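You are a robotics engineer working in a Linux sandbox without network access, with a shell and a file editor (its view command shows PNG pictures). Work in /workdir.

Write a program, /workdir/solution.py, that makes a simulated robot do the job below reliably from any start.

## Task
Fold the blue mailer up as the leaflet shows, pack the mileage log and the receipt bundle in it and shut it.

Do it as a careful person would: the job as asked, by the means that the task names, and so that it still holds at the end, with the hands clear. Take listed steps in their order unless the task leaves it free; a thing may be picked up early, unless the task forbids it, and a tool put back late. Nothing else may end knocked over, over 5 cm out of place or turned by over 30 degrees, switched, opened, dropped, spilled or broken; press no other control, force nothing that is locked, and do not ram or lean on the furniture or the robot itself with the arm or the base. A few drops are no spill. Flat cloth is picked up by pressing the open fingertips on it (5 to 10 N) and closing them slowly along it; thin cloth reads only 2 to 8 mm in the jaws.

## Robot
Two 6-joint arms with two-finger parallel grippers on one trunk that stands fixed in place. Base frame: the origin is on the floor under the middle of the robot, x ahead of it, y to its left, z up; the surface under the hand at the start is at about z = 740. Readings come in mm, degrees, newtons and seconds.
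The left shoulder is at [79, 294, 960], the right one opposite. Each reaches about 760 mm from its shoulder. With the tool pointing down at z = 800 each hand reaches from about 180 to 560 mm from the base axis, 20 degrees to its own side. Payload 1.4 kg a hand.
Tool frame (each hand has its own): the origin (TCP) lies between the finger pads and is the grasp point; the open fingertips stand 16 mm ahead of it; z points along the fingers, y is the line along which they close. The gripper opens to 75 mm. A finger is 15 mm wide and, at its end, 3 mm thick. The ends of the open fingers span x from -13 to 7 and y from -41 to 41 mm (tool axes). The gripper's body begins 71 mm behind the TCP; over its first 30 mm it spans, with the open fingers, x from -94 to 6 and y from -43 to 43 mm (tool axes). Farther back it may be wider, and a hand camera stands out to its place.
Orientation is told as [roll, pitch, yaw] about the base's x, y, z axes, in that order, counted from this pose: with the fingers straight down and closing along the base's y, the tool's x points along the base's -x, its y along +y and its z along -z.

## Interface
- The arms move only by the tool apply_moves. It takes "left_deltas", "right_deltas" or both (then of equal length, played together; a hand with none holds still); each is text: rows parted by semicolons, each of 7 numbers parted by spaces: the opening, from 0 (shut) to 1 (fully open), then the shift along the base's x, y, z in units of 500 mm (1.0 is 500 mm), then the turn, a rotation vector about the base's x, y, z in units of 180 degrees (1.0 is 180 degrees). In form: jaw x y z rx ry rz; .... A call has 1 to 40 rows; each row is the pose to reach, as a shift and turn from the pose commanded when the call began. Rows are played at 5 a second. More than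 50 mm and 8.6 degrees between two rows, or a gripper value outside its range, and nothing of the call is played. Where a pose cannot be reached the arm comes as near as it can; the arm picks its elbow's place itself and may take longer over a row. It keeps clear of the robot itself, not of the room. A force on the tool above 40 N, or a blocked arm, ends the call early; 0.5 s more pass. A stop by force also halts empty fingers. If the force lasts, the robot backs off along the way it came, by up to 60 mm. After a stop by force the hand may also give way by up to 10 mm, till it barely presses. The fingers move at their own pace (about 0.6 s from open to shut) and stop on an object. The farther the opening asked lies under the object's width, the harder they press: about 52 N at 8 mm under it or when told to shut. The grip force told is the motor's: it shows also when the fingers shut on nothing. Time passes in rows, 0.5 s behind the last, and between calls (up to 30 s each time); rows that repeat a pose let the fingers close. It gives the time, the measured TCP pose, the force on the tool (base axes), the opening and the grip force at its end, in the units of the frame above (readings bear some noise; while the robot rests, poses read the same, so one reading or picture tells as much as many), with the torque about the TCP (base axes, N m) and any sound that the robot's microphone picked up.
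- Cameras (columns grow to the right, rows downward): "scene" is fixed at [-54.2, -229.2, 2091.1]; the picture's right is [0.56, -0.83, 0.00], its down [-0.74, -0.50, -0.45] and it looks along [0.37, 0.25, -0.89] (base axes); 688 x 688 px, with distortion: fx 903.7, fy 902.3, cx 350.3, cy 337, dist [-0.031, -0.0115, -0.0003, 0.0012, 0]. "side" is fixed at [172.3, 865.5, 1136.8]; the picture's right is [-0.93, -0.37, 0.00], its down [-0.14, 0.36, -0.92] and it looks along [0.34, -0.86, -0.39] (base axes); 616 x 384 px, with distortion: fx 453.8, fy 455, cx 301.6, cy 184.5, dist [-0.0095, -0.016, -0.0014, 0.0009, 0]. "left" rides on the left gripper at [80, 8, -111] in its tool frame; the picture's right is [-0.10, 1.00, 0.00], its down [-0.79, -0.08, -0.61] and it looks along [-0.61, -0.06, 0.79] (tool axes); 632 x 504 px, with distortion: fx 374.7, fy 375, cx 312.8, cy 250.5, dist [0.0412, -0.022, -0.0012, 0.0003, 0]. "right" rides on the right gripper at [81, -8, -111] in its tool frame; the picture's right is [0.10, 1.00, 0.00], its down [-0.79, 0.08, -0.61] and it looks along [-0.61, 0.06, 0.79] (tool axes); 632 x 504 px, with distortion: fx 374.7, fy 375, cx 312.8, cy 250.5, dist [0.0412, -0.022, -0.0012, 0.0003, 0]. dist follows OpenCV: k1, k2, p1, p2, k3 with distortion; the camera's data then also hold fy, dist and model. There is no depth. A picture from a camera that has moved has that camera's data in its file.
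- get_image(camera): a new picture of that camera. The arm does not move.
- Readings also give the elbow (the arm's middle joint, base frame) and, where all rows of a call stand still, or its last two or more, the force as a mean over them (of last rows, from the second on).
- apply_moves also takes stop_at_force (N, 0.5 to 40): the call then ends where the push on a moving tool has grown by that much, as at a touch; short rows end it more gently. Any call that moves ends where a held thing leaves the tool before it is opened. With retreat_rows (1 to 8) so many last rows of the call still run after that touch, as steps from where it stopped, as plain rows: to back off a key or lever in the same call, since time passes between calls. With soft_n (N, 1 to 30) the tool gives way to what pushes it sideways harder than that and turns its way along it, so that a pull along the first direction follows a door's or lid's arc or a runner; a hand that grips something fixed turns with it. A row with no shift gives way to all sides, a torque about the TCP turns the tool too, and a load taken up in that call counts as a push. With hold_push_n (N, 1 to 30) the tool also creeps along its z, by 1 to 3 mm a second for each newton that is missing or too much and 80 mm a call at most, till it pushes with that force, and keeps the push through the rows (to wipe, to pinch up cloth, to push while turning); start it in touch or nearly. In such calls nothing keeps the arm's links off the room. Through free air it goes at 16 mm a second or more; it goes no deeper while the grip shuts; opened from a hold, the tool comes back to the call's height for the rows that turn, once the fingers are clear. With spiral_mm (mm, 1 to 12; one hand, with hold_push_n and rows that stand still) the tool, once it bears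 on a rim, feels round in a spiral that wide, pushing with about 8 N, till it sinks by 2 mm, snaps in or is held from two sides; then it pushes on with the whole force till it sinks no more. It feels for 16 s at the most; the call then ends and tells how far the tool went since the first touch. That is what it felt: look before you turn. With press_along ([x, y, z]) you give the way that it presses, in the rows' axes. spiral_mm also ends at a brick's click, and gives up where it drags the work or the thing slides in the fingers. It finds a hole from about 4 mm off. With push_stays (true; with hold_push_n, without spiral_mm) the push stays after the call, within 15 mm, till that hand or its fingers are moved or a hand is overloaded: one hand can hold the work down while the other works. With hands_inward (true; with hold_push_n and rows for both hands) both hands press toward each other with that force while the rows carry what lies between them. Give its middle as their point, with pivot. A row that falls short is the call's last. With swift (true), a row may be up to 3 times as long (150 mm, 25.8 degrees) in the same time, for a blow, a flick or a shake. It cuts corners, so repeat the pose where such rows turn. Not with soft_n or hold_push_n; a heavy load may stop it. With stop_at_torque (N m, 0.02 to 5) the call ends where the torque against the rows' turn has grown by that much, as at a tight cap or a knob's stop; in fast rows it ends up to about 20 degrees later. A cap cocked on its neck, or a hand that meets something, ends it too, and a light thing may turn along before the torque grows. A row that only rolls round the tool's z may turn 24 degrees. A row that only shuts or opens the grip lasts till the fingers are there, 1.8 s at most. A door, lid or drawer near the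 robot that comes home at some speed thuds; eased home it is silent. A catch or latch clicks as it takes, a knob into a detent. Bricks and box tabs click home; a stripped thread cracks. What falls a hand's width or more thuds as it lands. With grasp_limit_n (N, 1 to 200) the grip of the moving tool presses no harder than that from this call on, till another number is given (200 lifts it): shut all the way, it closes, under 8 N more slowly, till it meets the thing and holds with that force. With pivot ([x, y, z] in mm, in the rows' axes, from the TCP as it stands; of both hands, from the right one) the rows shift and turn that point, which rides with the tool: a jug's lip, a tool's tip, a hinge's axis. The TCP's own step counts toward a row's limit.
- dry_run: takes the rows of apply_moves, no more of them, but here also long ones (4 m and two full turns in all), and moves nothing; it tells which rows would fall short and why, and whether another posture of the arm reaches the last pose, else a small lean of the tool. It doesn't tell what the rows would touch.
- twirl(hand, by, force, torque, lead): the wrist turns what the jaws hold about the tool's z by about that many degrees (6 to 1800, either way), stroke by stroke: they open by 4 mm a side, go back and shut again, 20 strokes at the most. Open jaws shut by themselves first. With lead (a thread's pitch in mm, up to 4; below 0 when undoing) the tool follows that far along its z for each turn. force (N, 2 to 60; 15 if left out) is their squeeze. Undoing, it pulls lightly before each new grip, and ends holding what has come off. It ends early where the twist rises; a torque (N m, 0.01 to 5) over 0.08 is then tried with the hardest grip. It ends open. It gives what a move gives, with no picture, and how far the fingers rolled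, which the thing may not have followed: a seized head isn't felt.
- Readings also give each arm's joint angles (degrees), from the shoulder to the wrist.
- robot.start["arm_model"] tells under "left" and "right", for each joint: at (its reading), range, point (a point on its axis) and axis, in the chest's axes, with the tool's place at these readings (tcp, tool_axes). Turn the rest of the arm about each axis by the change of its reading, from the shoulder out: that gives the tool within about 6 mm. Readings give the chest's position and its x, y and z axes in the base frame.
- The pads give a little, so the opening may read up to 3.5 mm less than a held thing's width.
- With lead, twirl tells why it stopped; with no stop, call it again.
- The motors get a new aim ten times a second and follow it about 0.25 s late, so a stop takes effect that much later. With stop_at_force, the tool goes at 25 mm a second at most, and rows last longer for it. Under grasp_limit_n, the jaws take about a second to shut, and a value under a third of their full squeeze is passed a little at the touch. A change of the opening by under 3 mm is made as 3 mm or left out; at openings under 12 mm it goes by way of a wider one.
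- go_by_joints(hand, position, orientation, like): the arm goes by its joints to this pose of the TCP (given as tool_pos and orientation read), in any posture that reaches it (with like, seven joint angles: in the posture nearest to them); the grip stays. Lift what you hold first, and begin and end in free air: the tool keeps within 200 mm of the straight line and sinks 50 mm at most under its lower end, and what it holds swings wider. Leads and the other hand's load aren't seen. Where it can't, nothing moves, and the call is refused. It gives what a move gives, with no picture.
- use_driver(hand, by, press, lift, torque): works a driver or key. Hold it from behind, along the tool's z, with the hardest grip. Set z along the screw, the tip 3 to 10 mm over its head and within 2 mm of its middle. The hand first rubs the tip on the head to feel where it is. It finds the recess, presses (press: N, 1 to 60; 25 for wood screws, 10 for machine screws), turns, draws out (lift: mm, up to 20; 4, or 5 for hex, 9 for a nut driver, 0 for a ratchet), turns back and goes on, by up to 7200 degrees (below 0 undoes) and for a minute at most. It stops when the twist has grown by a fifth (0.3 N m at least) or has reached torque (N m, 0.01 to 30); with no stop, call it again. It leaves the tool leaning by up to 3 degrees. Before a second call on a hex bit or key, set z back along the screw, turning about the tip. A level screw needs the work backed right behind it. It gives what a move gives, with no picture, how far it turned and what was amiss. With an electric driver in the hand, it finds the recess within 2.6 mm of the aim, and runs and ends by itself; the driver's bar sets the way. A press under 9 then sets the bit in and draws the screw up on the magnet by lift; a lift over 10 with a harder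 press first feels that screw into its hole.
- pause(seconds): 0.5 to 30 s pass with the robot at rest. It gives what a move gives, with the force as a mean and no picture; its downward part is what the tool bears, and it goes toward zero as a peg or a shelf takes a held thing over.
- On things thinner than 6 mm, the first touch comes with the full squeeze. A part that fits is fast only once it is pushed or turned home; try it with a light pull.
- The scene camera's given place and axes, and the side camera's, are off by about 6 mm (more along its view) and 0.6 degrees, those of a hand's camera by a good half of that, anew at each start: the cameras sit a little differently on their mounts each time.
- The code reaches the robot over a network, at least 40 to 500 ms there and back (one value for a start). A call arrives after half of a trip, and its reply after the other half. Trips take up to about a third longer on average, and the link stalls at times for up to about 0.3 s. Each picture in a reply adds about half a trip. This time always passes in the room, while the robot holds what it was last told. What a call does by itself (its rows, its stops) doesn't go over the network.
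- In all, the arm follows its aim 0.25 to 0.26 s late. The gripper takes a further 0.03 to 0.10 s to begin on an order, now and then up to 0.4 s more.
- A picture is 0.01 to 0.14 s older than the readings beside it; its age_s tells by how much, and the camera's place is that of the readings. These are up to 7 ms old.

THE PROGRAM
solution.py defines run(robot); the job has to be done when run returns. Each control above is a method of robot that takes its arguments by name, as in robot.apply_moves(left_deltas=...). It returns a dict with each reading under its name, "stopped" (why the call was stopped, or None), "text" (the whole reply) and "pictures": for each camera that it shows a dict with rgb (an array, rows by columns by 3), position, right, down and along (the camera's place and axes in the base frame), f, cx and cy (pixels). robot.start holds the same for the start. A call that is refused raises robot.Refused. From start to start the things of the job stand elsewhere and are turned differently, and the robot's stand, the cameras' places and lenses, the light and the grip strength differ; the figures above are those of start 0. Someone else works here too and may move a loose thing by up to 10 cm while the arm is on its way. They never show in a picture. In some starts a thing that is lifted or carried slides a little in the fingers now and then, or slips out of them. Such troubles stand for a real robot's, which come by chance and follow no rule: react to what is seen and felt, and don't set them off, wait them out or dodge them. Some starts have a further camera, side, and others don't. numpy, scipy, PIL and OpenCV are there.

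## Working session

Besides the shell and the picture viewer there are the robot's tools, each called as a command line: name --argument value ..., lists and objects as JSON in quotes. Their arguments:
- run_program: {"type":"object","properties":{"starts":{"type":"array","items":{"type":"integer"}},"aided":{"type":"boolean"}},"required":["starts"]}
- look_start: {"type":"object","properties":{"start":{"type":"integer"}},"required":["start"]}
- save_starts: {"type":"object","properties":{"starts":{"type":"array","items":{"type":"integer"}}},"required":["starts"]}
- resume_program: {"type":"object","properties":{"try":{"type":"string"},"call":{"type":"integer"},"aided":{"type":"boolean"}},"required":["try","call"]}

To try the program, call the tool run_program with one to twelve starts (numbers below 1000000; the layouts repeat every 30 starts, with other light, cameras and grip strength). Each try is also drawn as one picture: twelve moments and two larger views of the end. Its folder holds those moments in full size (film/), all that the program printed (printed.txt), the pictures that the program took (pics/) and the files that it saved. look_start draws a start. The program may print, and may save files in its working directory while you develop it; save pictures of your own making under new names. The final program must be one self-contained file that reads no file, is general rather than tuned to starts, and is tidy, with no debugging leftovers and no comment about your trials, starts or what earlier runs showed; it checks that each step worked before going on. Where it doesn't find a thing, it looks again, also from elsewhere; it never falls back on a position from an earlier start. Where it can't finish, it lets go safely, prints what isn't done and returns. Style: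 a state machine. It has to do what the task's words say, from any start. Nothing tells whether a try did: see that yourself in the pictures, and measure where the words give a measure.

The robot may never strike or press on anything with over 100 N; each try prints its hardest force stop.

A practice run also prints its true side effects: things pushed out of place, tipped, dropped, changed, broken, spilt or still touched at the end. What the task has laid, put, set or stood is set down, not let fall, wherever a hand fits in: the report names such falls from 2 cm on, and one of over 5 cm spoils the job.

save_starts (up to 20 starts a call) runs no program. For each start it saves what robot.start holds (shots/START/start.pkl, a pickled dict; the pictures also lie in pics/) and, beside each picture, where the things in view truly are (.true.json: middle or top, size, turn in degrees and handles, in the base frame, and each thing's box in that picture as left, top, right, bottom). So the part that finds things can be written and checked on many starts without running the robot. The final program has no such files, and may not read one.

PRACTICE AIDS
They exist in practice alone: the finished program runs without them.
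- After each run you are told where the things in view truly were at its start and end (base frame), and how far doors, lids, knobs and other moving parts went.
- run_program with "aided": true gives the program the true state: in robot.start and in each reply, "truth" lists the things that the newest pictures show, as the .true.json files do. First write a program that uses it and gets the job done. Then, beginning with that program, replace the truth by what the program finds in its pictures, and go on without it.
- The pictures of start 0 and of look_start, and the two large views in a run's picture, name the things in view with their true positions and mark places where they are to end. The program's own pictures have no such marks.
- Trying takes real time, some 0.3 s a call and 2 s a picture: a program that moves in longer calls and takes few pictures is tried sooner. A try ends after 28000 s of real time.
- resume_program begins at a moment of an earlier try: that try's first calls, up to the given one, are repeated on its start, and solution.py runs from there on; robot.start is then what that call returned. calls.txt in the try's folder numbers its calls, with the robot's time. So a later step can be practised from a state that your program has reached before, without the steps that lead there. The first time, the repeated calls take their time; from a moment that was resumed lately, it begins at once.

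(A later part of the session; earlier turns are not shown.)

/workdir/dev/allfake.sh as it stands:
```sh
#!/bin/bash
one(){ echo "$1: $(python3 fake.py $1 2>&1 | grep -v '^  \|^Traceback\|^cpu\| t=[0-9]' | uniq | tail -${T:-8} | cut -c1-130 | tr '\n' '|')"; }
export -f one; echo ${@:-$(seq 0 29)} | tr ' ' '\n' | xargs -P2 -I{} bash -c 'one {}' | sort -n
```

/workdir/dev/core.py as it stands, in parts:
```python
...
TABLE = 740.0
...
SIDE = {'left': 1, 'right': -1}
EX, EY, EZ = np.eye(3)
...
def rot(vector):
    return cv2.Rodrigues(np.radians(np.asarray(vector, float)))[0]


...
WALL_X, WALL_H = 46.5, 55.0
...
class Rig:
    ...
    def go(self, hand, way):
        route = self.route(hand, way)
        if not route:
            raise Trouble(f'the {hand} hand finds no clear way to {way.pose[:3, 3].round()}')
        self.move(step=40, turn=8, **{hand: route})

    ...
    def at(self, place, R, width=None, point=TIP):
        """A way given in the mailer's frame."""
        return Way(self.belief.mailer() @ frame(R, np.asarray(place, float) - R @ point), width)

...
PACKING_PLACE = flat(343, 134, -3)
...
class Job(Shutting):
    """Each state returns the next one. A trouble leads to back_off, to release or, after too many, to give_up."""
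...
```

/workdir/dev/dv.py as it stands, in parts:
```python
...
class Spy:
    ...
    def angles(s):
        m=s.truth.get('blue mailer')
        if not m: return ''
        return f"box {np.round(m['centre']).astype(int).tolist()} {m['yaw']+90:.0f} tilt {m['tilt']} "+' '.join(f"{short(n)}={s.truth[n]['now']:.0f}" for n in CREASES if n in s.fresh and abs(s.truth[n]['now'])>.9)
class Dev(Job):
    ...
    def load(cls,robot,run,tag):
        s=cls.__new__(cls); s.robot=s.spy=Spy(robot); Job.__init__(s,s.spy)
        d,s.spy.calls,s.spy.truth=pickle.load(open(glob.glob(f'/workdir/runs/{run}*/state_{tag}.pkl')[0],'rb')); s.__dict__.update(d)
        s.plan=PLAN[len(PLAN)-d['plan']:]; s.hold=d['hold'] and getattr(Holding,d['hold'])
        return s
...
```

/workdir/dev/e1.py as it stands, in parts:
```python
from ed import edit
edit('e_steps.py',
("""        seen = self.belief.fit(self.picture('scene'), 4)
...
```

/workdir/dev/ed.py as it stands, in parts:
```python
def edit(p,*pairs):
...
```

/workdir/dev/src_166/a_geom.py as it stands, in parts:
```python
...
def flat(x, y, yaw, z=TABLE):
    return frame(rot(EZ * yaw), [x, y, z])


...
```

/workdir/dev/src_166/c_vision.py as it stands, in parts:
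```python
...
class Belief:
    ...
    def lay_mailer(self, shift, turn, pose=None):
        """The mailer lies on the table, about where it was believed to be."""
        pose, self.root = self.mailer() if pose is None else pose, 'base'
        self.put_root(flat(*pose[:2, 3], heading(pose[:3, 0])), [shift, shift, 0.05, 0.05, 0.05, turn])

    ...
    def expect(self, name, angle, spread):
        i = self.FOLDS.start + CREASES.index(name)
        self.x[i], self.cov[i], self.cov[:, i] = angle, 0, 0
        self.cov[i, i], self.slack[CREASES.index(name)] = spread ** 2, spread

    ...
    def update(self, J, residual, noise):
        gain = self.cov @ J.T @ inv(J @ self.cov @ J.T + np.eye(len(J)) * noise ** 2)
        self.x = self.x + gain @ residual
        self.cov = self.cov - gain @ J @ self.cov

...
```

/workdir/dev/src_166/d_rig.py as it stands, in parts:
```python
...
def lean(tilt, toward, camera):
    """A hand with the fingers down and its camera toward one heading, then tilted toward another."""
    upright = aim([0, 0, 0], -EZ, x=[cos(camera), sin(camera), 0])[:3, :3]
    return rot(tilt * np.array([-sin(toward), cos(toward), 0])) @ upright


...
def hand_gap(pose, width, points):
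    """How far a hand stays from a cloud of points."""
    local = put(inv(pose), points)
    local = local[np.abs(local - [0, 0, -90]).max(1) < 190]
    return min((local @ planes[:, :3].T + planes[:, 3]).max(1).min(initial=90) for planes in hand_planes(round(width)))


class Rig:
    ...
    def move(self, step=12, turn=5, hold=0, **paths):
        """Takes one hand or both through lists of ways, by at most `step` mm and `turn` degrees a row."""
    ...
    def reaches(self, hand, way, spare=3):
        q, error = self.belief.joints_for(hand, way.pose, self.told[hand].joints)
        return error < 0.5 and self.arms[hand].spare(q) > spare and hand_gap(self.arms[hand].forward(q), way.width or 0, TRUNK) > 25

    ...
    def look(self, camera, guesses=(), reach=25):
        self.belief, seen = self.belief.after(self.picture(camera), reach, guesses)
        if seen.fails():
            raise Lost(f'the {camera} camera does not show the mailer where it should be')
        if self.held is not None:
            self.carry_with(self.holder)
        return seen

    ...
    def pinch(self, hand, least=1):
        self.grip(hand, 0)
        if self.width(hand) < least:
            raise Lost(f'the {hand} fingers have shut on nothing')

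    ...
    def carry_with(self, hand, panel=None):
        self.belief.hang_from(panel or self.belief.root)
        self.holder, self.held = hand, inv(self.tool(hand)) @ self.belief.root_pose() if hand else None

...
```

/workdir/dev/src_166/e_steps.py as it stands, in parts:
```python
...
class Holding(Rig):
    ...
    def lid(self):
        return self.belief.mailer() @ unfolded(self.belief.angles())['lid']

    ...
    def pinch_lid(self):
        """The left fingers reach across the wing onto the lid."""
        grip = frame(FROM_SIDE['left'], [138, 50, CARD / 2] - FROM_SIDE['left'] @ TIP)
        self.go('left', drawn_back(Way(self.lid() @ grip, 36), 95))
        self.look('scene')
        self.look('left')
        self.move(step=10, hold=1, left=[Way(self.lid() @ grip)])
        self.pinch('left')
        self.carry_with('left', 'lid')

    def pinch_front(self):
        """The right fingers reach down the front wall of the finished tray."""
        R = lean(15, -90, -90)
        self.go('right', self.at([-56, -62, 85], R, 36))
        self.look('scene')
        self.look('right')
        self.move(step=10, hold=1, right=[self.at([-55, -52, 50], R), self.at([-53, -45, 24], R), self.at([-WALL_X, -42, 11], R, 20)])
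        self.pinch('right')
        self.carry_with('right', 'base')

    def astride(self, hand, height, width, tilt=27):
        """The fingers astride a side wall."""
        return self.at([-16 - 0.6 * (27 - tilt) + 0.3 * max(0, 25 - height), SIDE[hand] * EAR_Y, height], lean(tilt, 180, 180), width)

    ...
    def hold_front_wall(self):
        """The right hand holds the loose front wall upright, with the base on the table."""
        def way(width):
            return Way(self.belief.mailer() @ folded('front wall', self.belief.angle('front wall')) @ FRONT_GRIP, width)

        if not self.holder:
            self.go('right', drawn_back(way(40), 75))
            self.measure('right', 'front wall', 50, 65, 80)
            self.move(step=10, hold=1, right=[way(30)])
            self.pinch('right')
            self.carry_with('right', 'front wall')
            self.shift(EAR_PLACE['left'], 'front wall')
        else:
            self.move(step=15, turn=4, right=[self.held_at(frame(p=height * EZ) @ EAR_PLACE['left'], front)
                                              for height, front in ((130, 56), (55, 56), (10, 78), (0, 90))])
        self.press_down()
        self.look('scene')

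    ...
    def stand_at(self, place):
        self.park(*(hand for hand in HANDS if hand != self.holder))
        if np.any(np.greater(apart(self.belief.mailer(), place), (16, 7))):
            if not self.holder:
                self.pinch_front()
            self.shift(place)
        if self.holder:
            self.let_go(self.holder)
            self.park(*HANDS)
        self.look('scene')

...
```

View /workdir/pics/v.png

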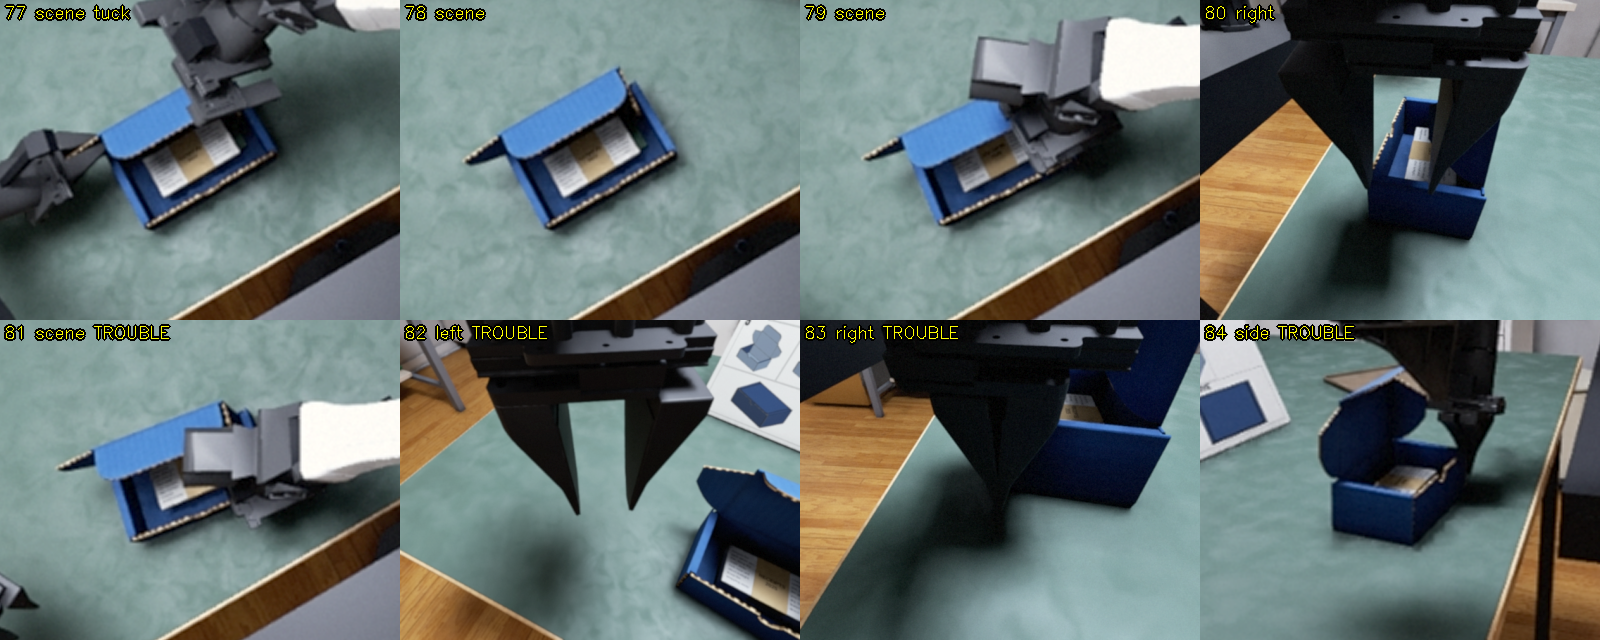

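```bash
cd /workdir; grep '  look' runs/166_start87/log.txt | sed 's/ fw=.*| TRUE/ | TRUE/; s/\(TRUE box [^]]*\] [-0-9]*\).*/\1/' | sed -n '25,70p'; cd dev; python3 ov.py 166_start87:78 79 80; sed -n '/^class Belief/,$p' ../src/c_vision.py
```

```text
  look 39 scene 146/163 at [357.6 194.8 831.1] -7 tilt 19 | TRUE box [363, 192, 828] -8
  look 40 right 67/84 at [358.2 195.4 825.1] -7 tilt 19 | TRUE box [363, 192, 827] -8
  look 41 right 111/151 at [370.1 153.5 741.5] -1 tilt 0 | TRUE box [374, 149, 742] -2
  look 44 scene 52/66 at [350.6 137.8 741.5] 0 tilt 0 | TRUE box [356, 135, 741] 1
  look 46 scene 103/124 at [353.3 137.4 741.5] 1 tilt 0 | TRUE box [356, 135, 741] 1
  look 51 scene 106/124 at [353.8 137.3 741.5] 2 tilt 0 | TRUE box [356, 135, 741] 1
  look 52 right 20/31 at [353.7 137.3 741.5] 2 tilt 0 | TRUE box [356, 135, 741] 1
  look 58 scene 110/122 at [353.6 137.3 741.5] 2 tilt 0 | TRUE box [353, 135, 741] 1
  look 59 right 21/31 at [349.3 138.7 741.5] 2 tilt 0 | TRUE box [353, 135, 741] 1
  look 63 scene 110/124 at [350.4 137.3 741.5] 1 tilt 0 | TRUE box [353, 135, 741] 1
  look 64 scene 110/124 at [350.6 137.3 741.5] 1 tilt 0 | TRUE box [353, 135, 741] 1
  look 65 left 58/74 at [351.5 137.3 741.5] 1 tilt 0 | TRUE box [353, 135, 741] 1
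  look 66 right 52/60 at [350.9 137.9 740.2] 1 tilt 1 | TRUE box [359, 135, 741] 1
  look 67 right 62/72 at [351.4 139.5 740.7] 1 tilt 0 | TRUE box [360, 134, 742] 1
  look 72 right 61/77 at [350.4 141.6 740.4] 2 tilt 1 | TRUE box [360, 134, 741] 1
  look 73 right 68/78 at [350.6 141.2 741. ] 2 tilt 0 | TRUE box [360, 133, 741] 1
  look 75 right 47/48 at [350.5 141.1 741.1] 2 tilt 0 | TRUE box [360, 133, 741] 1
  look 76 right 85/85 at [351.4 139.3 741.5] 2 tilt 1 | TRUE box [360, 133, 741] 1
  look 78 scene 93/111 at [366.4 136.7 741.5] 4 tilt 0 | TRUE box [360, 133, 741] 1
  look 79 scene 23/36 at [350.3 159.2 741.5] -3 tilt 0 | TRUE box [349, 178, 741] -4
  look 80 right 69/83 at [337.1 189.9 741.5] -2 tilt 0 | TRUE box [349, 178, 741] -4
class Belief:
    """A Kalman filter over the arms' and cameras' errors, the mailer's place and its fold angles."""

    OFFSETS = {'left': slice(0, 6), 'right': slice(15, 21)}
    FOOT = {'left': slice(6, 9), 'right': slice(21, 24)}
    MOUNT = {'left': slice(9, 15), 'right': slice(24, 30), 'scene': slice(30, 36)}
    PLACE, FOLDS = slice(36, 42), slice(42, 42 + len(CREASES))

    def __init__(self, arms):
        self.arms = arms
        per_arm = [2.2] * 6 + [3] * 3 + [3, 3, 8] + [0.3] * 3
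        spread = np.array(per_arm * 2 + [6, 6, 18, 0.5, 0.5, 0.5] + [1] * 6 + [0.1] * len(CREASES))
        self.x, self.cov = np.zeros(len(spread)), np.diag(spread ** 2.0)
        self.anchor, self.root, self.last_joints = np.eye(4), 'base', {}
        self.slack = np.full(len(CREASES), 0.1)  # by how much each fold may change unseen

    def copy(self):
        twin = copy.copy(self)
        twin.x, twin.cov, twin.slack = self.x.copy(), self.cov.copy(), self.slack.copy()
        return twin

    def root_pose(self):
        change = self.x[self.PLACE]
        return frame(rot(change[3:]) @ self.anchor[:3, :3], self.anchor[:3, 3] + change[:3])

    def mailer(self):
        return self.root_pose() @ inv(unfolded(self.angles())[self.root])

    def put_root(self, pose, spread=None):
        self.anchor, self.x[self.PLACE] = pose, 0
        if spread is not None:
            self.cov[self.PLACE], self.cov[:, self.PLACE] = 0, 0
            self.loosen(self.PLACE, spread)

    def hang_from(self, name):
        """From now on the other panels' places follow from this one's."""
        self.put_root(self.mailer() @ unfolded(self.angles())[name])
        self.root = name

    def lay_mailer(self, shift, turn, pose=None):
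        """The mailer lies on the table, about where it was believed to be."""
        pose, self.root = self.mailer() if pose is None else pose, 'base'
        self.put_root(flat(*pose[:2, 3], heading(pose[:3, 0])), [shift, shift, 0.05, 0.05, 0.05, turn])

    def angles(self):
        return dict(zip(CREASES, self.x[self.FOLDS]))

    def angle(self, name):
        return self.x[self.FOLDS][CREASES.index(name)]

    def expect(self, name, angle, spread):
        i = self.FOLDS.start + CREASES.index(name)
        self.x[i], self.cov[i], self.cov[:, i] = angle, 0, 0
        self.cov[i, i], self.slack[CREASES.index(name)] = spread ** 2, spread

    def loosen(self, part, spread):
        self.cov[part, part] += np.diag(np.square(spread))

    def tool(self, hand, joints):
        return frame(p=self.x[self.FOOT[hand]]) @ self.arms[hand].forward(joints + self.x[self.OFFSETS[hand]])

    def joints_for(self, hand, pose, near):
        offsets = self.x[self.OFFSETS[hand]]
        q, error = self.arms[hand].solve(frame(p=-self.x[self.FOOT[hand]]) @ pose, near + offsets)
        return q - offsets, error

    def mount_error(self, name):
        error = self.x[self.MOUNT[name]]
        return frame(rot(error[3:]), error[:3])

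    def camera(self, picture):
        if picture.name in HANDS:
            return self.tool(picture.name, picture.joints) @ picture.mount @ self.mount_error(picture.name)
        return picture.pose @ self.mount_error(picture.name)

    def update(self, J, residual, noise):
        gain = self.cov @ J.T @ inv(J @ self.cov @ J.T + np.eye(len(J)) * noise ** 2)
        self.x = self.x + gain @ residual
        self.cov = self.cov - gain @ J @ self.cov

    def see_fingertips(self, picture):
        part = self.MOUNT[picture.name]
        for tip, pixel in find_fingertips(picture, picture.mount @ self.mount_error(picture.name)):
            def shown(error):
                return picture.project(put(inv(picture.mount @ frame(rot(error[3:]), error[:3])), tip))
            J, error = np.zeros((2, len(self.x))), self.x[part]
            J[:, part] = np.array([(shown(error + 0.01 * e) - shown(error)) / 0.01 for e in np.eye(6)]).T
            miss = pixel - shown(error)
            if miss @ inv(J @ self.cov @ J.T + np.eye(2)) @ miss < 16:
                self.update(J, miss, 1.0)

    def edges(self, picture, camera, mailer, angles):
        """The edges that should show as the end of a blue face."""
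        poses = {name: mailer @ pose for name, pose in unfolded(angles).items()}
        stack, eye = np.array([poses[name] for name in NAMES])[EDGE_PANEL], camera[:3, 3]
        middle = np.einsum('nij,nj->ni', stack[:, :3, :3], EDGE_PLACE) + stack[:, :3, 3]
        out = np.einsum('nij,nj->ni', stack[:, :3, :3], EDGE_OUT)
        sight = unit(eye - middle)
        facing = np.sum(stack[:, :3, 2] * sight, 1)
        face = stack[:, :3, 2] * np.sign(facing)[:, None]
        rounded = unit(np.cross(sight, np.cross(out, face)))
        world, back = middle + np.where(EDGE_CUT[:, None], face, rounded) * CARD / 2, inv(camera)
        local = put(back, world)
        pixels = picture.project(local)
        motion = np.stack([picture.project(local + 0.1 * back[:3, k]) - pixels for k in range(3)], -1) / 0.1
        along = np.einsum('nij,nj->ni', motion, np.cross(face, out))
        normals = unit(along[:, ::-1] * [-1, 1] + 1e-9)
        gradient = np.einsum('ni,nij->nj', normals, motion)
        sign = np.sign(np.sum(gradient * out, 1))[:, None]
        normals, gradient = normals * sign, gradient * sign
        cut_shows = EDGE_CUT & (-CARD * np.sum(gradient * face, 1) > 2)
        clear = first_hit(poses, eye, middle - 1.5 * out)[1] == EDGE_PANEL
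        share, _ = first_hit(poses, eye, world + np.where(EDGE_CUT[:, None], 4 * unit(gradient), 0))
        ok = clear & (np.isinf(share) | cut_shows & (share > 1.02)) & (np.abs(facing) > 0.15)
        ok &= (local[:, 2] > 30) & picture.shows(pixels)
        return Edges(EDGE_PANEL[ok], world[ok], pixels[ok], normals[ok], gradient[ok]), poses

    def edge_jacobian(self, picture, camera, edges, poses):
        """How far each edge moves along its normal, in pixels, with each part of the state."""
        J = np.zeros((len(edges.panel), len(self.x)))

        def turning(points, axes):
            return np.radians(np.einsum('nk,njk->nj', edges.gradient, np.cross(axes, edges.world[:, None] - points)))

        J[:, self.MOUNT[picture.name]] = -np.c_[edges.gradient @ camera[:3, :3], turning(camera[:3, 3], camera[:3, :3].T)]
        if picture.name in HANDS:
            _, points, axes = self.arms[picture.name].chain(picture.joints + self.x[self.OFFSETS[picture.name]])
            J[:, self.OFFSETS[picture.name]] = -turning(points, axes)
            J[:, self.FOOT[picture.name]] = -edges.gradient
        J[:, self.PLACE] = np.c_[edges.gradient, turning(poses[self.root][:3, 3], np.eye(3))]
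        hinges = np.array([put(poses[name], PANELS[name].hinge) for name in CREASES])
        axes = np.array([poses[name][:3, :3] @ np.cross(PANELS[name].out, EZ) for name in CREASES])
        J[:, self.FOLDS] = turning(hinges, axes) * (CARRIED[edges.panel] - CARRIED[NAMES.index(self.root)])
        return J

    def fit(self, picture, reach, nudge=0):
        """Fits the mailer's edges to a picture. Returns how many edge points were due and how many were met."""
        if picture.name in HANDS:
            moved = np.abs(picture.joints - self.last_joints.get(picture.name, picture.joints))
            self.loosen(self.OFFSETS[picture.name], 0.04 + 0.15 * np.tanh(moved / 15))
            self.last_joints = {**self.last_joints, picture.name: picture.joints}
        prior, weight = self.x, inv(self.cov)
        self.x = prior + nudge
        for limit in reach * np.array([1, 0.8, 0.6, 0.45, 0.3, 0.2, 0.15, 0.1, 0.1]):
            camera = self.camera(picture)
            edges, poses = self.edges(picture, camera, self.mailer(), self.angles())
            if len(edges.panel) < 10:
                self.x = prior
                return Sighting(0, 0)
            J = self.edge_jacobian(picture, camera, edges, poses)
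            radii = np.clip(2.5 * np.sqrt(np.sum(J @ self.cov * J, 1)), 4, max(limit, 4))
            offsets, found = find_edges(picture.blue, edges.pixels, edges.normals, radii)
            found &= picture.shows(edges.pixels + offsets[:, None] * edges.normals)
            step, scale = np.zeros(len(prior)), np.maximum(1, radii / 5)
            for _ in range(4):
                w = found / (1 + ((offsets - J @ step) / scale) ** 2) / (1.5 * scale) ** 2
                cov = inv(weight + J.T @ (J * w[:, None]))
                step = cov @ (J.T @ (w * offsets) + weight @ (prior - self.x))
            self.x = self.x + step
        self.cov = (cov + cov.T) / 2
        self.put_root(self.root_pose())
        return Sighting(len(found), np.sum(found & (np.abs(offsets - J @ step) < 2)))

    def overlap(self, picture):
        """The square centimetres of the mailer's outline that are blue in a picture, less those that are not."""
        seen_from = inv(self.camera(picture)) @ self.mailer()
        return blue_surplus(picture, silhouette(picture, seen_from, self.angles())) * (seen_from[2, 3] / picture.focal[0] / 10) ** 2

    def first_fit(self, picture):
        """For a camera that may be far off: the best of fits from many beginnings, and how well it does."""
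        nudges = np.random.default_rng(0).multivariate_normal(0 * self.x, self.cov, 30, method='eigh')
        fits = []
        for nudge in [0, *nudges]:
            rival = self.copy()
            fits.append((rival, rival.fit(picture, 45, nudge)))
            if fits[-1][1].share() > 0.85:
                break
        return max(fits, key=lambda fit: fit[1].worth())

    def rivals(self, guesses):
        """This belief, some in which everything has shifted, and one for each guess at fold angles."""
        yield self.copy()
        aloft = self.mailer()[2, 3] > TABLE + 5
        for shift, guess in [(5, {})] + [(3, guess) for guess in guesses] + [(14, {})]:
            rival = self.copy()
            rival.loosen(self.PLACE, shift * np.array([1, 1, aloft, 0.6 * aloft, 0.6 * aloft, 0.6]))
            rival.loosen(self.FOLDS, self.slack)
            for name, angle in guess.items():
                rival.expect(name, angle, 7)
            yield rival

    def after(self, picture, reach, guesses=()):
        """The belief that explains a picture best, and how well it does."""
        self.loosen(self.FOLDS, self.slack / 4)
        best, best_seen = None, None
        for rival in self.rivals(guesses):
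            seen = rival.fit(picture, reach if best is None else 1.4 * reach)
            if best is None or seen.worth() > best_seen.worth() + 3 + 0.04 * seen.due:
                best, best_seen = rival, seen
            if not guesses and seen.met >= 0.85 * seen.due:
                break
        return best, best_seen
```

View /workdir/pics/v.png

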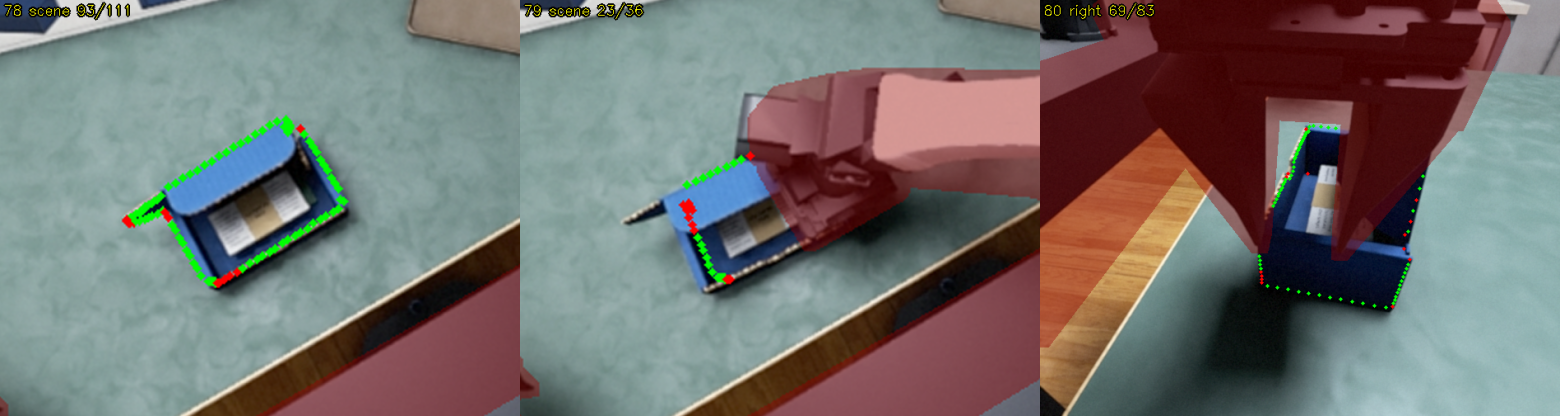

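```bash
cd /workdir/dev; cat > t39.py <<'E'
from dv import *
d,_,T=pickle.load(open('/workdir/runs/166_start87/state_search_lwing.pkl','rb'))
g=Job.__new__(Job); g.__dict__.update(d)
print(g.belief.angles())
g.belief.lay_mailer(1,1,PACKING_PLACE)
for tf in (55,62,70):
  g.belief.expect('tuck flap',tf,1); g.belief.expect('lid',0,1)
  card=g.card(); top=card[card[:,2]>TABLE+62]
  for R,name in ((lean(15,-90,-90),'R0'),(rot(EY*-8)@lean(15,-90,-90),'R8')):
    print(tf,name,[ (p,round(float(hand_gap(g.at(p,R).pose,36,top)),1)) for p in ([-72,-72,90],[-70,-62,85],[-56,-62,85],[-55,-52,50],[-53,-45,24],[-WALL_X,-42,11])])
g.belief.expect('tuck flap',62,1); g.belief.expect('left lid wing',92,1)
for hand,s in SIDE.items():
  R=lean(15,s*90,s*90)
  for yaw in (-35,-10,15,40):
    print(hand,yaw)
    for x in (280,320,360,400,440):
      o=''
      for y in range(0,400,25):
        g.belief.lay_mailer(1,1,flat(x,y,yaw))
        ok=all(g.reaches(hand,g.at(p,R,36),2) for p in ([-72,s*72,90],[-56,s*62,85],[-WALL_X,s*42,11]))
        o+='.' if ok else 'X'
      print('  ',x,o)
E
python3 t39.py
```

```text
{'front wall': np.float64(89.75210657535702), 'back wall': np.float64(92.44396999921992), 'lid': np.float64(0.0413337709543352), 'tuck flap': np.float64(58.24435914754579), 'left front ear': np.float64(90.22587841452864), 'left back ear': np.float64(90.02373205789745), 'left lid wing': np.float64(-0.03267309823810072), 'left outer wall': np.float64(88.75513561282388), 'left wall top': np.float64(89.27351574105496), 'left inner wall': np.float64(86.98217045398793), 'right front ear': np.float64(90.0), 'right back ear': np.float64(90.0), 'right lid wing': np.float64(94.69044176026061), 'right outer wall': np.float64(87.83542982704856), 'right wall top': np.float64(93.00395219195995),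 'right inner wall': np.float64(87.0)}
55 R0 [([-72, -72, 90], 27.2), ([-70, -62, 85], 23.9), ([-56, -62, 85], 10.5), ([-55, -52, 50], 8.0), ([-53, -45, 24], 6.0), ([-46.5, -42, 11], 0.3)]
55 R8 [([-72, -72, 90], 38.0), ([-70, -62, 85], 36.7), ([-56, -62, 85], 22.9), ([-55, -52, 50], 17.4), ([-53, -45, 24], 15.7), ([-46.5, -42, 11], 11.7)]
62 R0 [([-72, -72, 90], 24.2), ([-70, -62, 85], 22.2), ([-56, -62, 85], 8.2), ([-55, -52, 50], 7.2), ([-53, -45, 24], 6.0), ([-46.5, -42, 11], 0.3)]
62 R8 [([-72, -72, 90], 34.4), ([-70, -62, 85], 33.1), ([-56, -62, 85], 19.2), ([-55, -52, 50], 17.4), ([-53, -45, 24], 15.7), ([-46.5, -42, 11], 11.7)]
70 R0 [([-72, -72, 90], 21.7), ([-70, -62, 85], 19.7), ([-56, -62, 85], 6.1), ([-55, -52, 50], 4.7), ([-53, -45, 24], 6.0), ([-46.5, -42, 11], 0.3)]
70 R8 [([-72, -72, 90], 30.9), ([-70, -62, 85], 29.6), ([-56, -62, 85], 15.8), ([-55, -52, 50], 15.5), ([-53, -45, 24], 15.7), ([-46.5, -42, 11], 11.7)]
left -35
   280 XXXX.XXXXXXXXXXX
   320 .......XXXXXXXXX
   360 .......XXXXXXXXX
   400 ......XXXXXXXXXX
   440 ......XXXXXXXXXX
left -10
   280 XXX........XXXXX
   320 ...........XXXXX
   360 ............XXXX
   400 ............XXXX
   440 .............XXX
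left 15
   280 XXXXXXXXXXXXXXXX
   320 ................
   360 ................
   400 ................
   440 ................
left 40
   280 XXXXXXXXXXXXXXXX
   320 XXXXXXXXXXXXXXXX
   360 ................
   400 ................
   440 ................
right -35
   280 XXXXXXXXXXXXXXXX
   320 XXXXXXXXXXXXXXXX
   360 .........XXXXXXX
   400 ........XXXXXXXX
   440 .......XXXXXXXXX
right -10
   280 XXXXXXXXXXXXXXXX
   320 ..........XXXXXX
   360 ..........XXXXXX
   400 .........XXXXXXX
   440 ........XXXXXXXX
right 15
   280 ...........XXXXX
   320 ...........XXXXX
   360 ..........XXXXXX
   400 .........XXXXXXX
   440 .......XXXXXXXXX
right 40
   280 ...........XXXXX
   320 ..........XXXXXX
   360 .........XXXXXXX
   400 ........XXXXXXXX
   440 ......XXXXXXXXXX
```

```bash
cd /workdir/dev; python3 - <<'E'
from ed import edit
edit('e_steps.py',
(("    def pinch_front(self):","    def astride(self"),
'''    def down_front(self, hand):
        """The ways down the front wall of the finished tray, leaning away from the lid."""
        s = SIDE[hand]
        return [self.at([x, s * y, z], rot(EY * -away) @ lean(15, s * 90, s * 90), width) for x, y, z, away, width in
                ((-66, 68, 90, 8, 36), (-54, 60, 80, 8, 36), (-53, 52, 50, 8, 36), (-52, 45, 24, 5, 36), (-WALL_X, 42, 11, 0, 20))]

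    def pinch_front(self, hand):
        self.go(hand, self.down_front(hand)[0])
        self.look('scene')
        self.look(hand)
        self.move(step=10, hold=1, **{hand: self.down_front(hand)})
        self.pinch(hand)
        self.carry_with(hand, 'base')

'''),
("""            if not self.holder:
                self.pinch_front()
""","""            if not self.holder:
                self.pinch_front('right' if all(self.reaches('right', way) for way in self.down_front('right')) else 'left')
"""),
("        self.pinch_front()\n        self.move(hold=1, right","        self.pinch_front('right')\n        self.move(hold=1, right"),
("        self.pinch('left')\n        self.carry_with('left', 'lid')","        self.pinch('left')\n        self.belief.lay_mailer(3, 1)\n        self.carry_with('left', 'lid')"))
E
python3 mk.py; sed -n '/def down_front/,/def astride/p' ../src/e_steps.py; cd ..; for s in 74 84 94; do echo == $s; grep -B6 -A9 '^!!.*grasp' runs/166_start$s/log.txt | cut -c1-200; done
```

```text
    def down_front(self, hand):
        """The ways down the front wall of the finished tray, leaning away from the lid."""
        s = SIDE[hand]
        return [self.at([x, s * y, z], rot(EY * -away) @ lean(15, s * 90, s * 90), width) for x, y, z, away, width in
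                ((-66, 68, 90, 8, 36), (-54, 60, 80, 8, 36), (-53, 52, 50, 8, 36), (-52, 45, 24, 5, 36), (-WALL_X, 42, 11, 0, 20))]

    def pinch_front(self, hand):
        self.go(hand, self.down_front(hand)[0])
        self.look('scene')
        self.look(hand)
        self.move(step=10, hold=1, **{hand: self.down_front(hand)})
        self.pinch(hand)
        self.carry_with(hand, 'base')

    def astride(self, hand, height, width, tilt=27):
== 74
  held 54 mileage moved [4. 0. 0.] truth in new frame [-0.7  0.2 -5.3] 
  item 55 right mileage [ 0.8 -1.  -0. ]  in box [11.1  1.4 11. ]
[log] t=522 box [348, 140, 742] 3 tilt 0 fw=89 bw=89 l=-2 lfe=89 lbe=89 low=90 lwt=92 liw=87 rwt=95
CP pre_bundle call 220 t 521.9
  item 57 scene receipt [ 3.8 -2.9  0. ]  in box 
  item 58 right receipt [11.6 -1.2  0. ]  in box 
!! bundle work work>work>pack>pick>grasp call 234 snap 59
[TROUBLE] t=544 box [348, 140, 742] 3 tilt 0 fw=89 bw=89 l=-2 low=90 lwt=92 liw=87 row=90 rwt=95
CP trouble238 call 238 t 543.7
Trouble in trying to pack the receipt bundle: the fingers do not have the receipt bundle
CP pre_bundle_240 call 240 t 548.5
  item 63 scene receipt [-2.2  5.1  0. ]  in box 
  item 64 right receipt [12.2 -1.1  0. ]  in box 
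  look 65 scene 41/43 at [351.8 140.2 741.5] 2 tilt 0 fw=89 bw=89 lfe=90 lbe=90 low=90 lwt=93 liw=87 rfe=90 rbe=90 row=90 rwt=93 riw=87 | TRUE box [348, 140, 742] 3 tilt 0 fw=89 bw=89 l=-2 low=90 lwt=
  look 66 right 23/32 at [346.4 140.9 741.5] 3 tilt 0 fw=89 bw=89 lfe=90 lbe=90 low=90 lwt=93 liw=87 rfe=90 rbe=90 row=90 rwt=93 riw=87 | TRUE box [348, 140, 742] 3 tilt 0 fw=89 bw=89 l=-2 low=90 lwt=
  item 67 right receipt [ 0.7  2.7 -0.9]  in box [-1.7  6.1 78. ]
== 84
  look 46 scene 135/159 at [351.9 136.1 741.5] 0 tilt 0 fw=89 bw=90 lfe=90 lbe=90 low=90 lwt=93 liw=87 rfe=90 rbe=90 row=90 rwt=93 riw=87 | TRUE box [349, 138, 742] 1 tilt 0 fw=90 bw=89 l=-2 lfe=89 lb
CP pre_log call 204 t 511.5
  item 47 scene mileage [ 0. -2.  0.]  in box 
  item 48 scene receipt [1.8 1.4 0. ]  in box 
  item 49 scene mileage [ 0. -2.  0.]  in box 
  item 50 right mileage [-4.1 -2.   0. ]  in box 
!! log work work>work>pack>pick>grasp call 220 snap 51
[TROUBLE] t=538 box [349, 138, 742] 1 tilt 0 fw=90 bw=89 l=-2 lwt=95 rbe=89 row=90 rwt=95 riw=84
CP trouble224 call 224 t 537.7
Trouble in trying to pack the mileage log: the fingers do not have the mileage log
CP pre_log_226 call 226 t 544.0
  item 55 scene mileage [-1.6 -3.3  0. ]  in box 
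  item 56 scene receipt [-1.2  2.4  0. ]  in box 
  item 57 scene mileage [ 0.4 -2.5  0. ]  in box 
  item 58 scene receipt [0.9 0.2 0. ]  in box 
  item 59 scene mileage [ 0.4 -2.5  0. ]  in box 
== 94
  look 54 scene 103/138 at [342.6 131.9 741.5] -3 tilt 0 fw=89 bw=89 lfe=90 lbe=90 low=92 lwt=92 liw=87 rfe=90 rbe=90 row=89 rwt=93 riw=87 | TRUE box [343, 131, 741] -4 tilt 0 fw=90 bw=90 l=-1 lfe=89 
CP pre_log call 236 t 546.1
  item 55 scene mileage [-9.  1.  0.]  in box 
  item 56 scene receipt [-6.2 -1.3  0. ]  in box 
  item 57 scene mileage [-9.  1.  0.]  in box 
  item 58 right mileage [1.  0.4 0. ]  in box 
!! log work work>work>pack>pick>grasp call 252 snap 59
[TROUBLE] t=570 box [343, 131, 741] -4 tilt 0 fw=90 bw=90 l=-1 low=90 lwt=91 liw=88 row=90 rwt=94
CP trouble256 call 256 t 570.2
Trouble in trying to pack the mileage log: the fingers do not have the mileage log
CP pre_log_258 call 258 t 575.2
  item 63 scene mileage [-6.8  0.   0. ]  in box 
  item 64 scene receipt [-7.9 -3.1  0. ]  in box 
  item 65 scene mileage [-6.8  0.   0. ]  in box 
  item 66 scene receipt [4.5 0.8 0. ]  in box 
  item 67 scene mileage [-6.8  0.   0. ]  in box 
```

```bash
cd /workdir/dev; python3 - <<'E'
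import pickle,glob,numpy as np
for s,ns in((74,(57,58,59,63,64)),(84,(49,50,51,55,59,60)),(94,(57,58,59,63,67,68))):
    for n in ns:
        p=pickle.load(open(glob.glob(f'/workdir/runs/166_start{s}/snap_{n:03d}_*.pkl')[0],'rb'))
        print(s,n,p['cam'],p['read']['t'],[(k[:3],v['centre'],v['yaw'],v.get('tilt')) for k,v in p['truth'].items() if k in('mileage log','receipt bundle','records tray')],p['read']['right_tool_pos'],p['read']['right_orientation'])
E
cd ..; python3 dev/sheet.py -r 166_start84 -s 50 54 -n 3 -w 420; cp pics/v.png pics/a.png;  python3 dev/sheet.py -r 166_start94 -s 58 61 -n 4 -w 400; cp pics/v.png pics/b.png
```

```text
74 57 scene 521.9 [('mil', [359.0, 142.0, 751.0], 95.0, 0), ('rec', [382.0, -306.0, 752.0], 49.0, 0), ('rec', [341.0, -276.0, 745.0], 54.0, 0)] [276.6, -428.7, 953.0] [1.2, -1.2, -33.1]
74 58 right 525.5 [('mil', [359.0, 142.0, 751.0], 95.0, 0), ('rec', [382.0, -306.0, 752.0], 49.0, 0), ('rec', [341.0, -276.0, 745.0], 54.0, 0)] [359.1, -323.6, 828.9] [0.7, -16.7, 40.3]
74 59 scene 543.7 [('mil', [359.0, 142.0, 751.0], 95.0, 0), ('rec', [363.0, -282.0, 752.0], 47.0, 0), ('rec', [342.0, -276.0, 745.0], 54.0, 0)] [373.1, -311.5, 834.0] [1.4, -16.4, 44.2]
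74 63 scene 548.5 [('mil', [359.0, 142.0, 751.0], 95.0, 0), ('rec', [363.0, -282.0, 752.0], 47.0, 0), ('rec', [342.0, -276.0, 745.0], 54.0, 0)] [276.4, -426.9, 952.9] [1.6, -0.8, -33.2]
74 64 right 551.9 [('mil', [359.0, 142.0, 751.0], 95.0, 0), ('rec', [363.0, -282.0, 752.0], 47.0, 0), ('rec', [342.0, -276.0, 745.0], 54.0, 0)] [340.1, -299.8, 827.0] [0.9, -16.5, 44.0]
84 49 scene 511.5 [('mil', [322.0, -94.0, 752.0], 3.0, 0), ('rec', [320.0, -194.0, 752.0], -6.0, 0), ('rec', [321.0, -144.0, 745.0], -1.0, 0)] [271.3, -434.4, 952.5] [-0.2, 0.3, -30.6]
84 50 right 517.9 [('mil', [322.0, -94.0, 752.0], 3.0, 0), ('rec', [320.0, -194.0, 752.0], -6.0, 0), ('rec', [321.0, -144.0, 745.0], -1.0, 0)] [291.7, -94.7, 824.9] [0.1, -14.6, -0.2]
84 51 scene 537.7 [('mil', [322.0, -124.0, 752.0], 3.0, 0), ('rec', [321.0, -194.0, 752.0], -6.0, 0), ('rec', [321.0, -144.0, 745.0], -1.0, 0)] [315.1, -97.7, 830.0] [-1.0, -14.6, 3.9]
84 55 scene 544.0 [('mil', [322.0, -124.0, 752.0], 3.0, 0), ('rec', [321.0, -194.0, 752.0], -6.0, 0), ('rec', [321.0, -144.0, 745.0], -1.0, 0)] [266.9, -433.5, 950.5] [-0.3, 0.5, -30.6]
84 59 scene 578.5 [('mil', [319.0, -109.0, 752.0], 3.0, 0), ('rec', [323.0, -216.0, 752.0], -7.0, 0), ('rec', [321.0, -144.0, 745.0], -1.0, 0)] [269.1, -434.6, 951.6] [-0.4, 0.4, -30.5]
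84 60 right 583.3 [('mil', [319.0, -109.0, 752.0], 3.0, 0), ('rec', [323.0, -216.0, 752.0], -7.0, 0), ('rec', [321.0, -144.0, 745.0], -1.0, 0)] [290.5, -112.1, 823.1] [-0.2, -14.6, 3.8]
94 57 scene 546.1 [('mil', [377.0, -315.0, 752.0], 174.0, 0), ('rec', [394.0, -216.0, 752.0], 165.0, 0), ('rec', [385.0, -266.0, 745.0], 170.0, 0)] [275.6, -424.1, 952.2] [5.5, 2.1, -30.1]
94 58 right 551.4 [('mil', [377.0, -315.0, 752.0], 174.0, 0), ('rec', [394.0, -216.0, 752.0], 165.0, 0), ('rec', [385.0, -266.0, 745.0], 170.0, 0)] [355.0, -313.7, 824.5] [5.5, -13.1, 0.0]
94 59 scene 570.2 [('mil', [402.0, -293.0, 752.0], 174.0, 0), ('rec', [394.0, -216.0, 752.0], 165.0, 0), ('rec', [386.0, -265.0, 745.0], 170.0, 0)] [371.6, -311.6, 830.1] [5.7, -12.3, -3.6]
94 63 scene 575.2 [('mil', [402.0, -293.0, 752.0], 174.0, 0), ('rec', [394.0, -216.0, 752.0], 165.0, 0), ('rec', [386.0, -265.0, 745.0], 170.0, 0)] [273.0, -421.9, 950.2] [5.7, 2.4, -30.1]
94 67 scene 591.1 [('mil', [402.0, -293.0, 752.0], 174.0, 0), ('rec', [398.0, -194.0, 752.0], 166.0, 0), ('rec', [386.0, -265.0, 745.0], 170.0, 0)] [273.7, -423.4, 950.7] [5.5, 2.5, -29.7]
94 68 right 595.8 [('mil', [402.0, -293.0, 752.0], 174.0, 0), ('rec', [398.0, -194.0, 752.0], 166.0, 0), ('rec', [386.0, -265.0, 745.0], 170.0, 0)] [376.4, -289.2, 824.3] [5.2, -12.1, -7.6]
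/workdir/runs/166_start84
/workdir/runs/166_start94
```

```bash
cd /workdir/dev; ./allfake.sh 3 8 2>&1 | grep -o 'Trouble[^|]*\|The mailer is[^|]*\|[A-Z]\{4,\} [a-z_]* [a-z]*' | sort | uniq -c; cat > exp.py <<'E'
from pr import *
def run(robot):
    g=load(robot,'166_start87'); g.run(g.take_hold)
E
sed -n 80,100p dv.py
```

```text
      3 LEAFLET lift_blank left
      5 LEAFLET press_down right
      2 LEAFLET raise_strip right
      2 The mailer is folded, packed and shut.
    def load(cls,robot,run,tag):
        s=cls.__new__(cls); s.robot=s.spy=Spy(robot); Job.__init__(s,s.spy)
        d,s.spy.calls,s.spy.truth=pickle.load(open(glob.glob(f'/workdir/runs/{run}*/state_{tag}.pkl')[0],'rb')); s.__dict__.update(d)
        s.plan=PLAN[len(PLAN)-d['plan']:]; s.hold=d['hold'] and getattr(Holding,d['hold'])
        return s
def _truth_pose(s,item):
    t=s.spy.truth.get(item.name); return t and np.array(t['centre'],float)
def _see_item(s,camera,item,*a,**k):
    pose=Job.see_item(s,camera,item,*a,**k); c=_truth_pose(s,item)
    if c is not None: print(f'  item {s.n} {camera} {item.name[:7]}',None if pose is None else put(inv(pose),c)-[0,0,8],'' if item.name in s.spy.fresh else 'stale', 'in box',put(inv(flat(*s.spy.truth['blue mailer']['centre'][:2],s.spy.truth['blue mailer']['yaw']+90)),c) if c[1]>20 else '')
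    return pose
def _seen_grip(s,item,grip):
    new=Job.seen_grip(s,item,grip); c=_truth_pose(s,item)
    if c is not None: print(f'  held {s.n} {item.name[:7]} moved',(new-grip)[:3,3],'truth in new frame',put(new@inv(s.tool('right')),c)-[0,0,8],'' if item.name in s.spy.fresh else 'stale')
    return new
Dev.see_item=_see_item; Dev.seen_grip=_seen_grip
def _watch_lid(s):
    r=Job.watch_lid(s); T=s.spy.truth
    if 'lid' in T: print('  watch seen %.0f/%.0f'%r,'true %.0f/%.0f'%(T['lid']['now'],T['tuck flap']['now']),s.belief.mailer()[:2,3],np.array(T['blue mailer']['centre'][:2]),'w',s.width('left'),'F',s.reading['left_ft_force'])
    return r
Dev.watch_lid=_watch_lid
```

resume_program --try "166_start87" --call 329 --aided true

```text
start 87: the program ran to its end; ended at 940 s after 128 calls; force stops 0; side effects: none; picture: runs/167_start87/film.png
truly, at the start (base frame, mm): blue mailer middle [377.0, 93.0, 741.0], turned -98.0 degrees; mileage log middle [536.0, -284.0, 752.0], turned -127.0 degrees; blue mailer inside top [381.0, 93.0, 743.0], turned -98.0 degrees; receipt bundle middle [461.0, -219.0, 752.0], turned -136.0 degrees; blue mailer left inner wall middle [400.0, 264.0, 741.0], turned to -0.0 degrees (shut 90.0, open 0.0); blue mailer left wall top middle [396.0, 234.0, 741.0], turned to -0.0 degrees (shut 90.0, open 0.0); blue mailer left front ear middle [319.0, 202.0, 741.0], turned to -0.0 degrees (shut 90.0, open 0.0); blue mailer left outer wall middle [392.0, 203.0, 741.0], turned to -0.0 degrees (shut 90.0, open 0.0); blue mailer left back ear middle [462.0, 183.0, 741.0], turned to 0.0 degrees (shut 90.0, open 0.0); records tray middle [499.0, -251.0, 745.0], turned -131.0 degrees; blue mailer front wall middle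 [304.0, 103.0, 741.0], turned to 0.0 degrees (shut 90.0, open 0.0)
truly, at the end (base frame, mm): blue mailer middle [396.0, 132.0, 741.0], turned -81.0 degrees; blue mailer left wall top middle [384.0, 211.0, 796.0], turned to 91.8 degrees (shut 90.0, open 0.0); blue mailer left outer wall middle [383.0, 214.0, 769.0], turned to 89.5 degrees (shut 90.0, open 0.0); blue mailer left inner wall middle [384.0, 207.0, 770.0], turned to 87.5 degrees (shut 90.0, open 0.0); blue mailer left lid wing middle [386.0, 202.0, 775.0], turned to 92.6 degrees (shut 90.0, open 0.0); records tray middle [499.0, -251.0, 745.0], turned -131.0 degrees; blue mailer lid middle [397.0, 132.0, 794.0], turned to 91.5 degrees (shut 90.0, open 0.0); blue mailer front wall middle [350.0, 124.0, 769.0], turned to 89.1 degrees (shut 90.0, open 0.0); blue mailer tuck flap middle [353.0, 125.0, 768.0], turned to 88.0 degrees (shut 90.0, open 0.0); blue mailer back wall middle [442.0, 139.0, 769.0], turned to 91.4 degrees (shut 90.0, open 0.0); blue mailer right wall top middle [409.0, 53.0, 796.0], turned to 93.6 degrees (shut 90.0, open 0.0); blue mailer right inner wall middle [409.0, 57.0, 769.0], turned to 85.6 degrees (shut 90.0, open 0.0); blue mailer right outer wall middle [410.0, 49.0, 769.0], turned to 89.5 degrees (shut 90.0, open 0.0)
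truly, parts that move: blue mailer left inner wall turns from 90 (shut) to 0 (open) degrees: -0 at the start, -0.5 to 111.6 on the way, 87.5 at the end; blue mailer left wall top turns from 90 (shut) to 0 (open) degrees: -0 at the start, -0.1 to 99.3 on the way, 91.8 at the end; blue mailer left front ear turns from 90 (shut) to 0 (open) degrees: -0 at the start, -0 to 157.7 on the way, 89.4 at the end; blue mailer left outer wall turns from 90 (shut) to 0 (open) degrees: -0 at the start, -3.8 to 90.5 on the way, 89.5 at the end; blue mailer left back ear turns from 90 (shut) to 0 (open) degrees: 0 at the start, -39.5 to 154.9 on the way, 89.4 at the end; blue mailer front wall turns from 90 (shut) to 0 (open) degrees: 0 at the start, -2.3 to 104 on the way, 89.1 at the end; blue mailer left lid wing turns from 90 (shut) to 0 (open) degrees: 0 at the start, -1.3 to 157.8 on the way, 92.6 at the end; blue mailer right inner wall turns from 90 (shut) to 0 (open) degrees: -0 at the start, -0 to 110.3 on the way, 85.6 at the end
```

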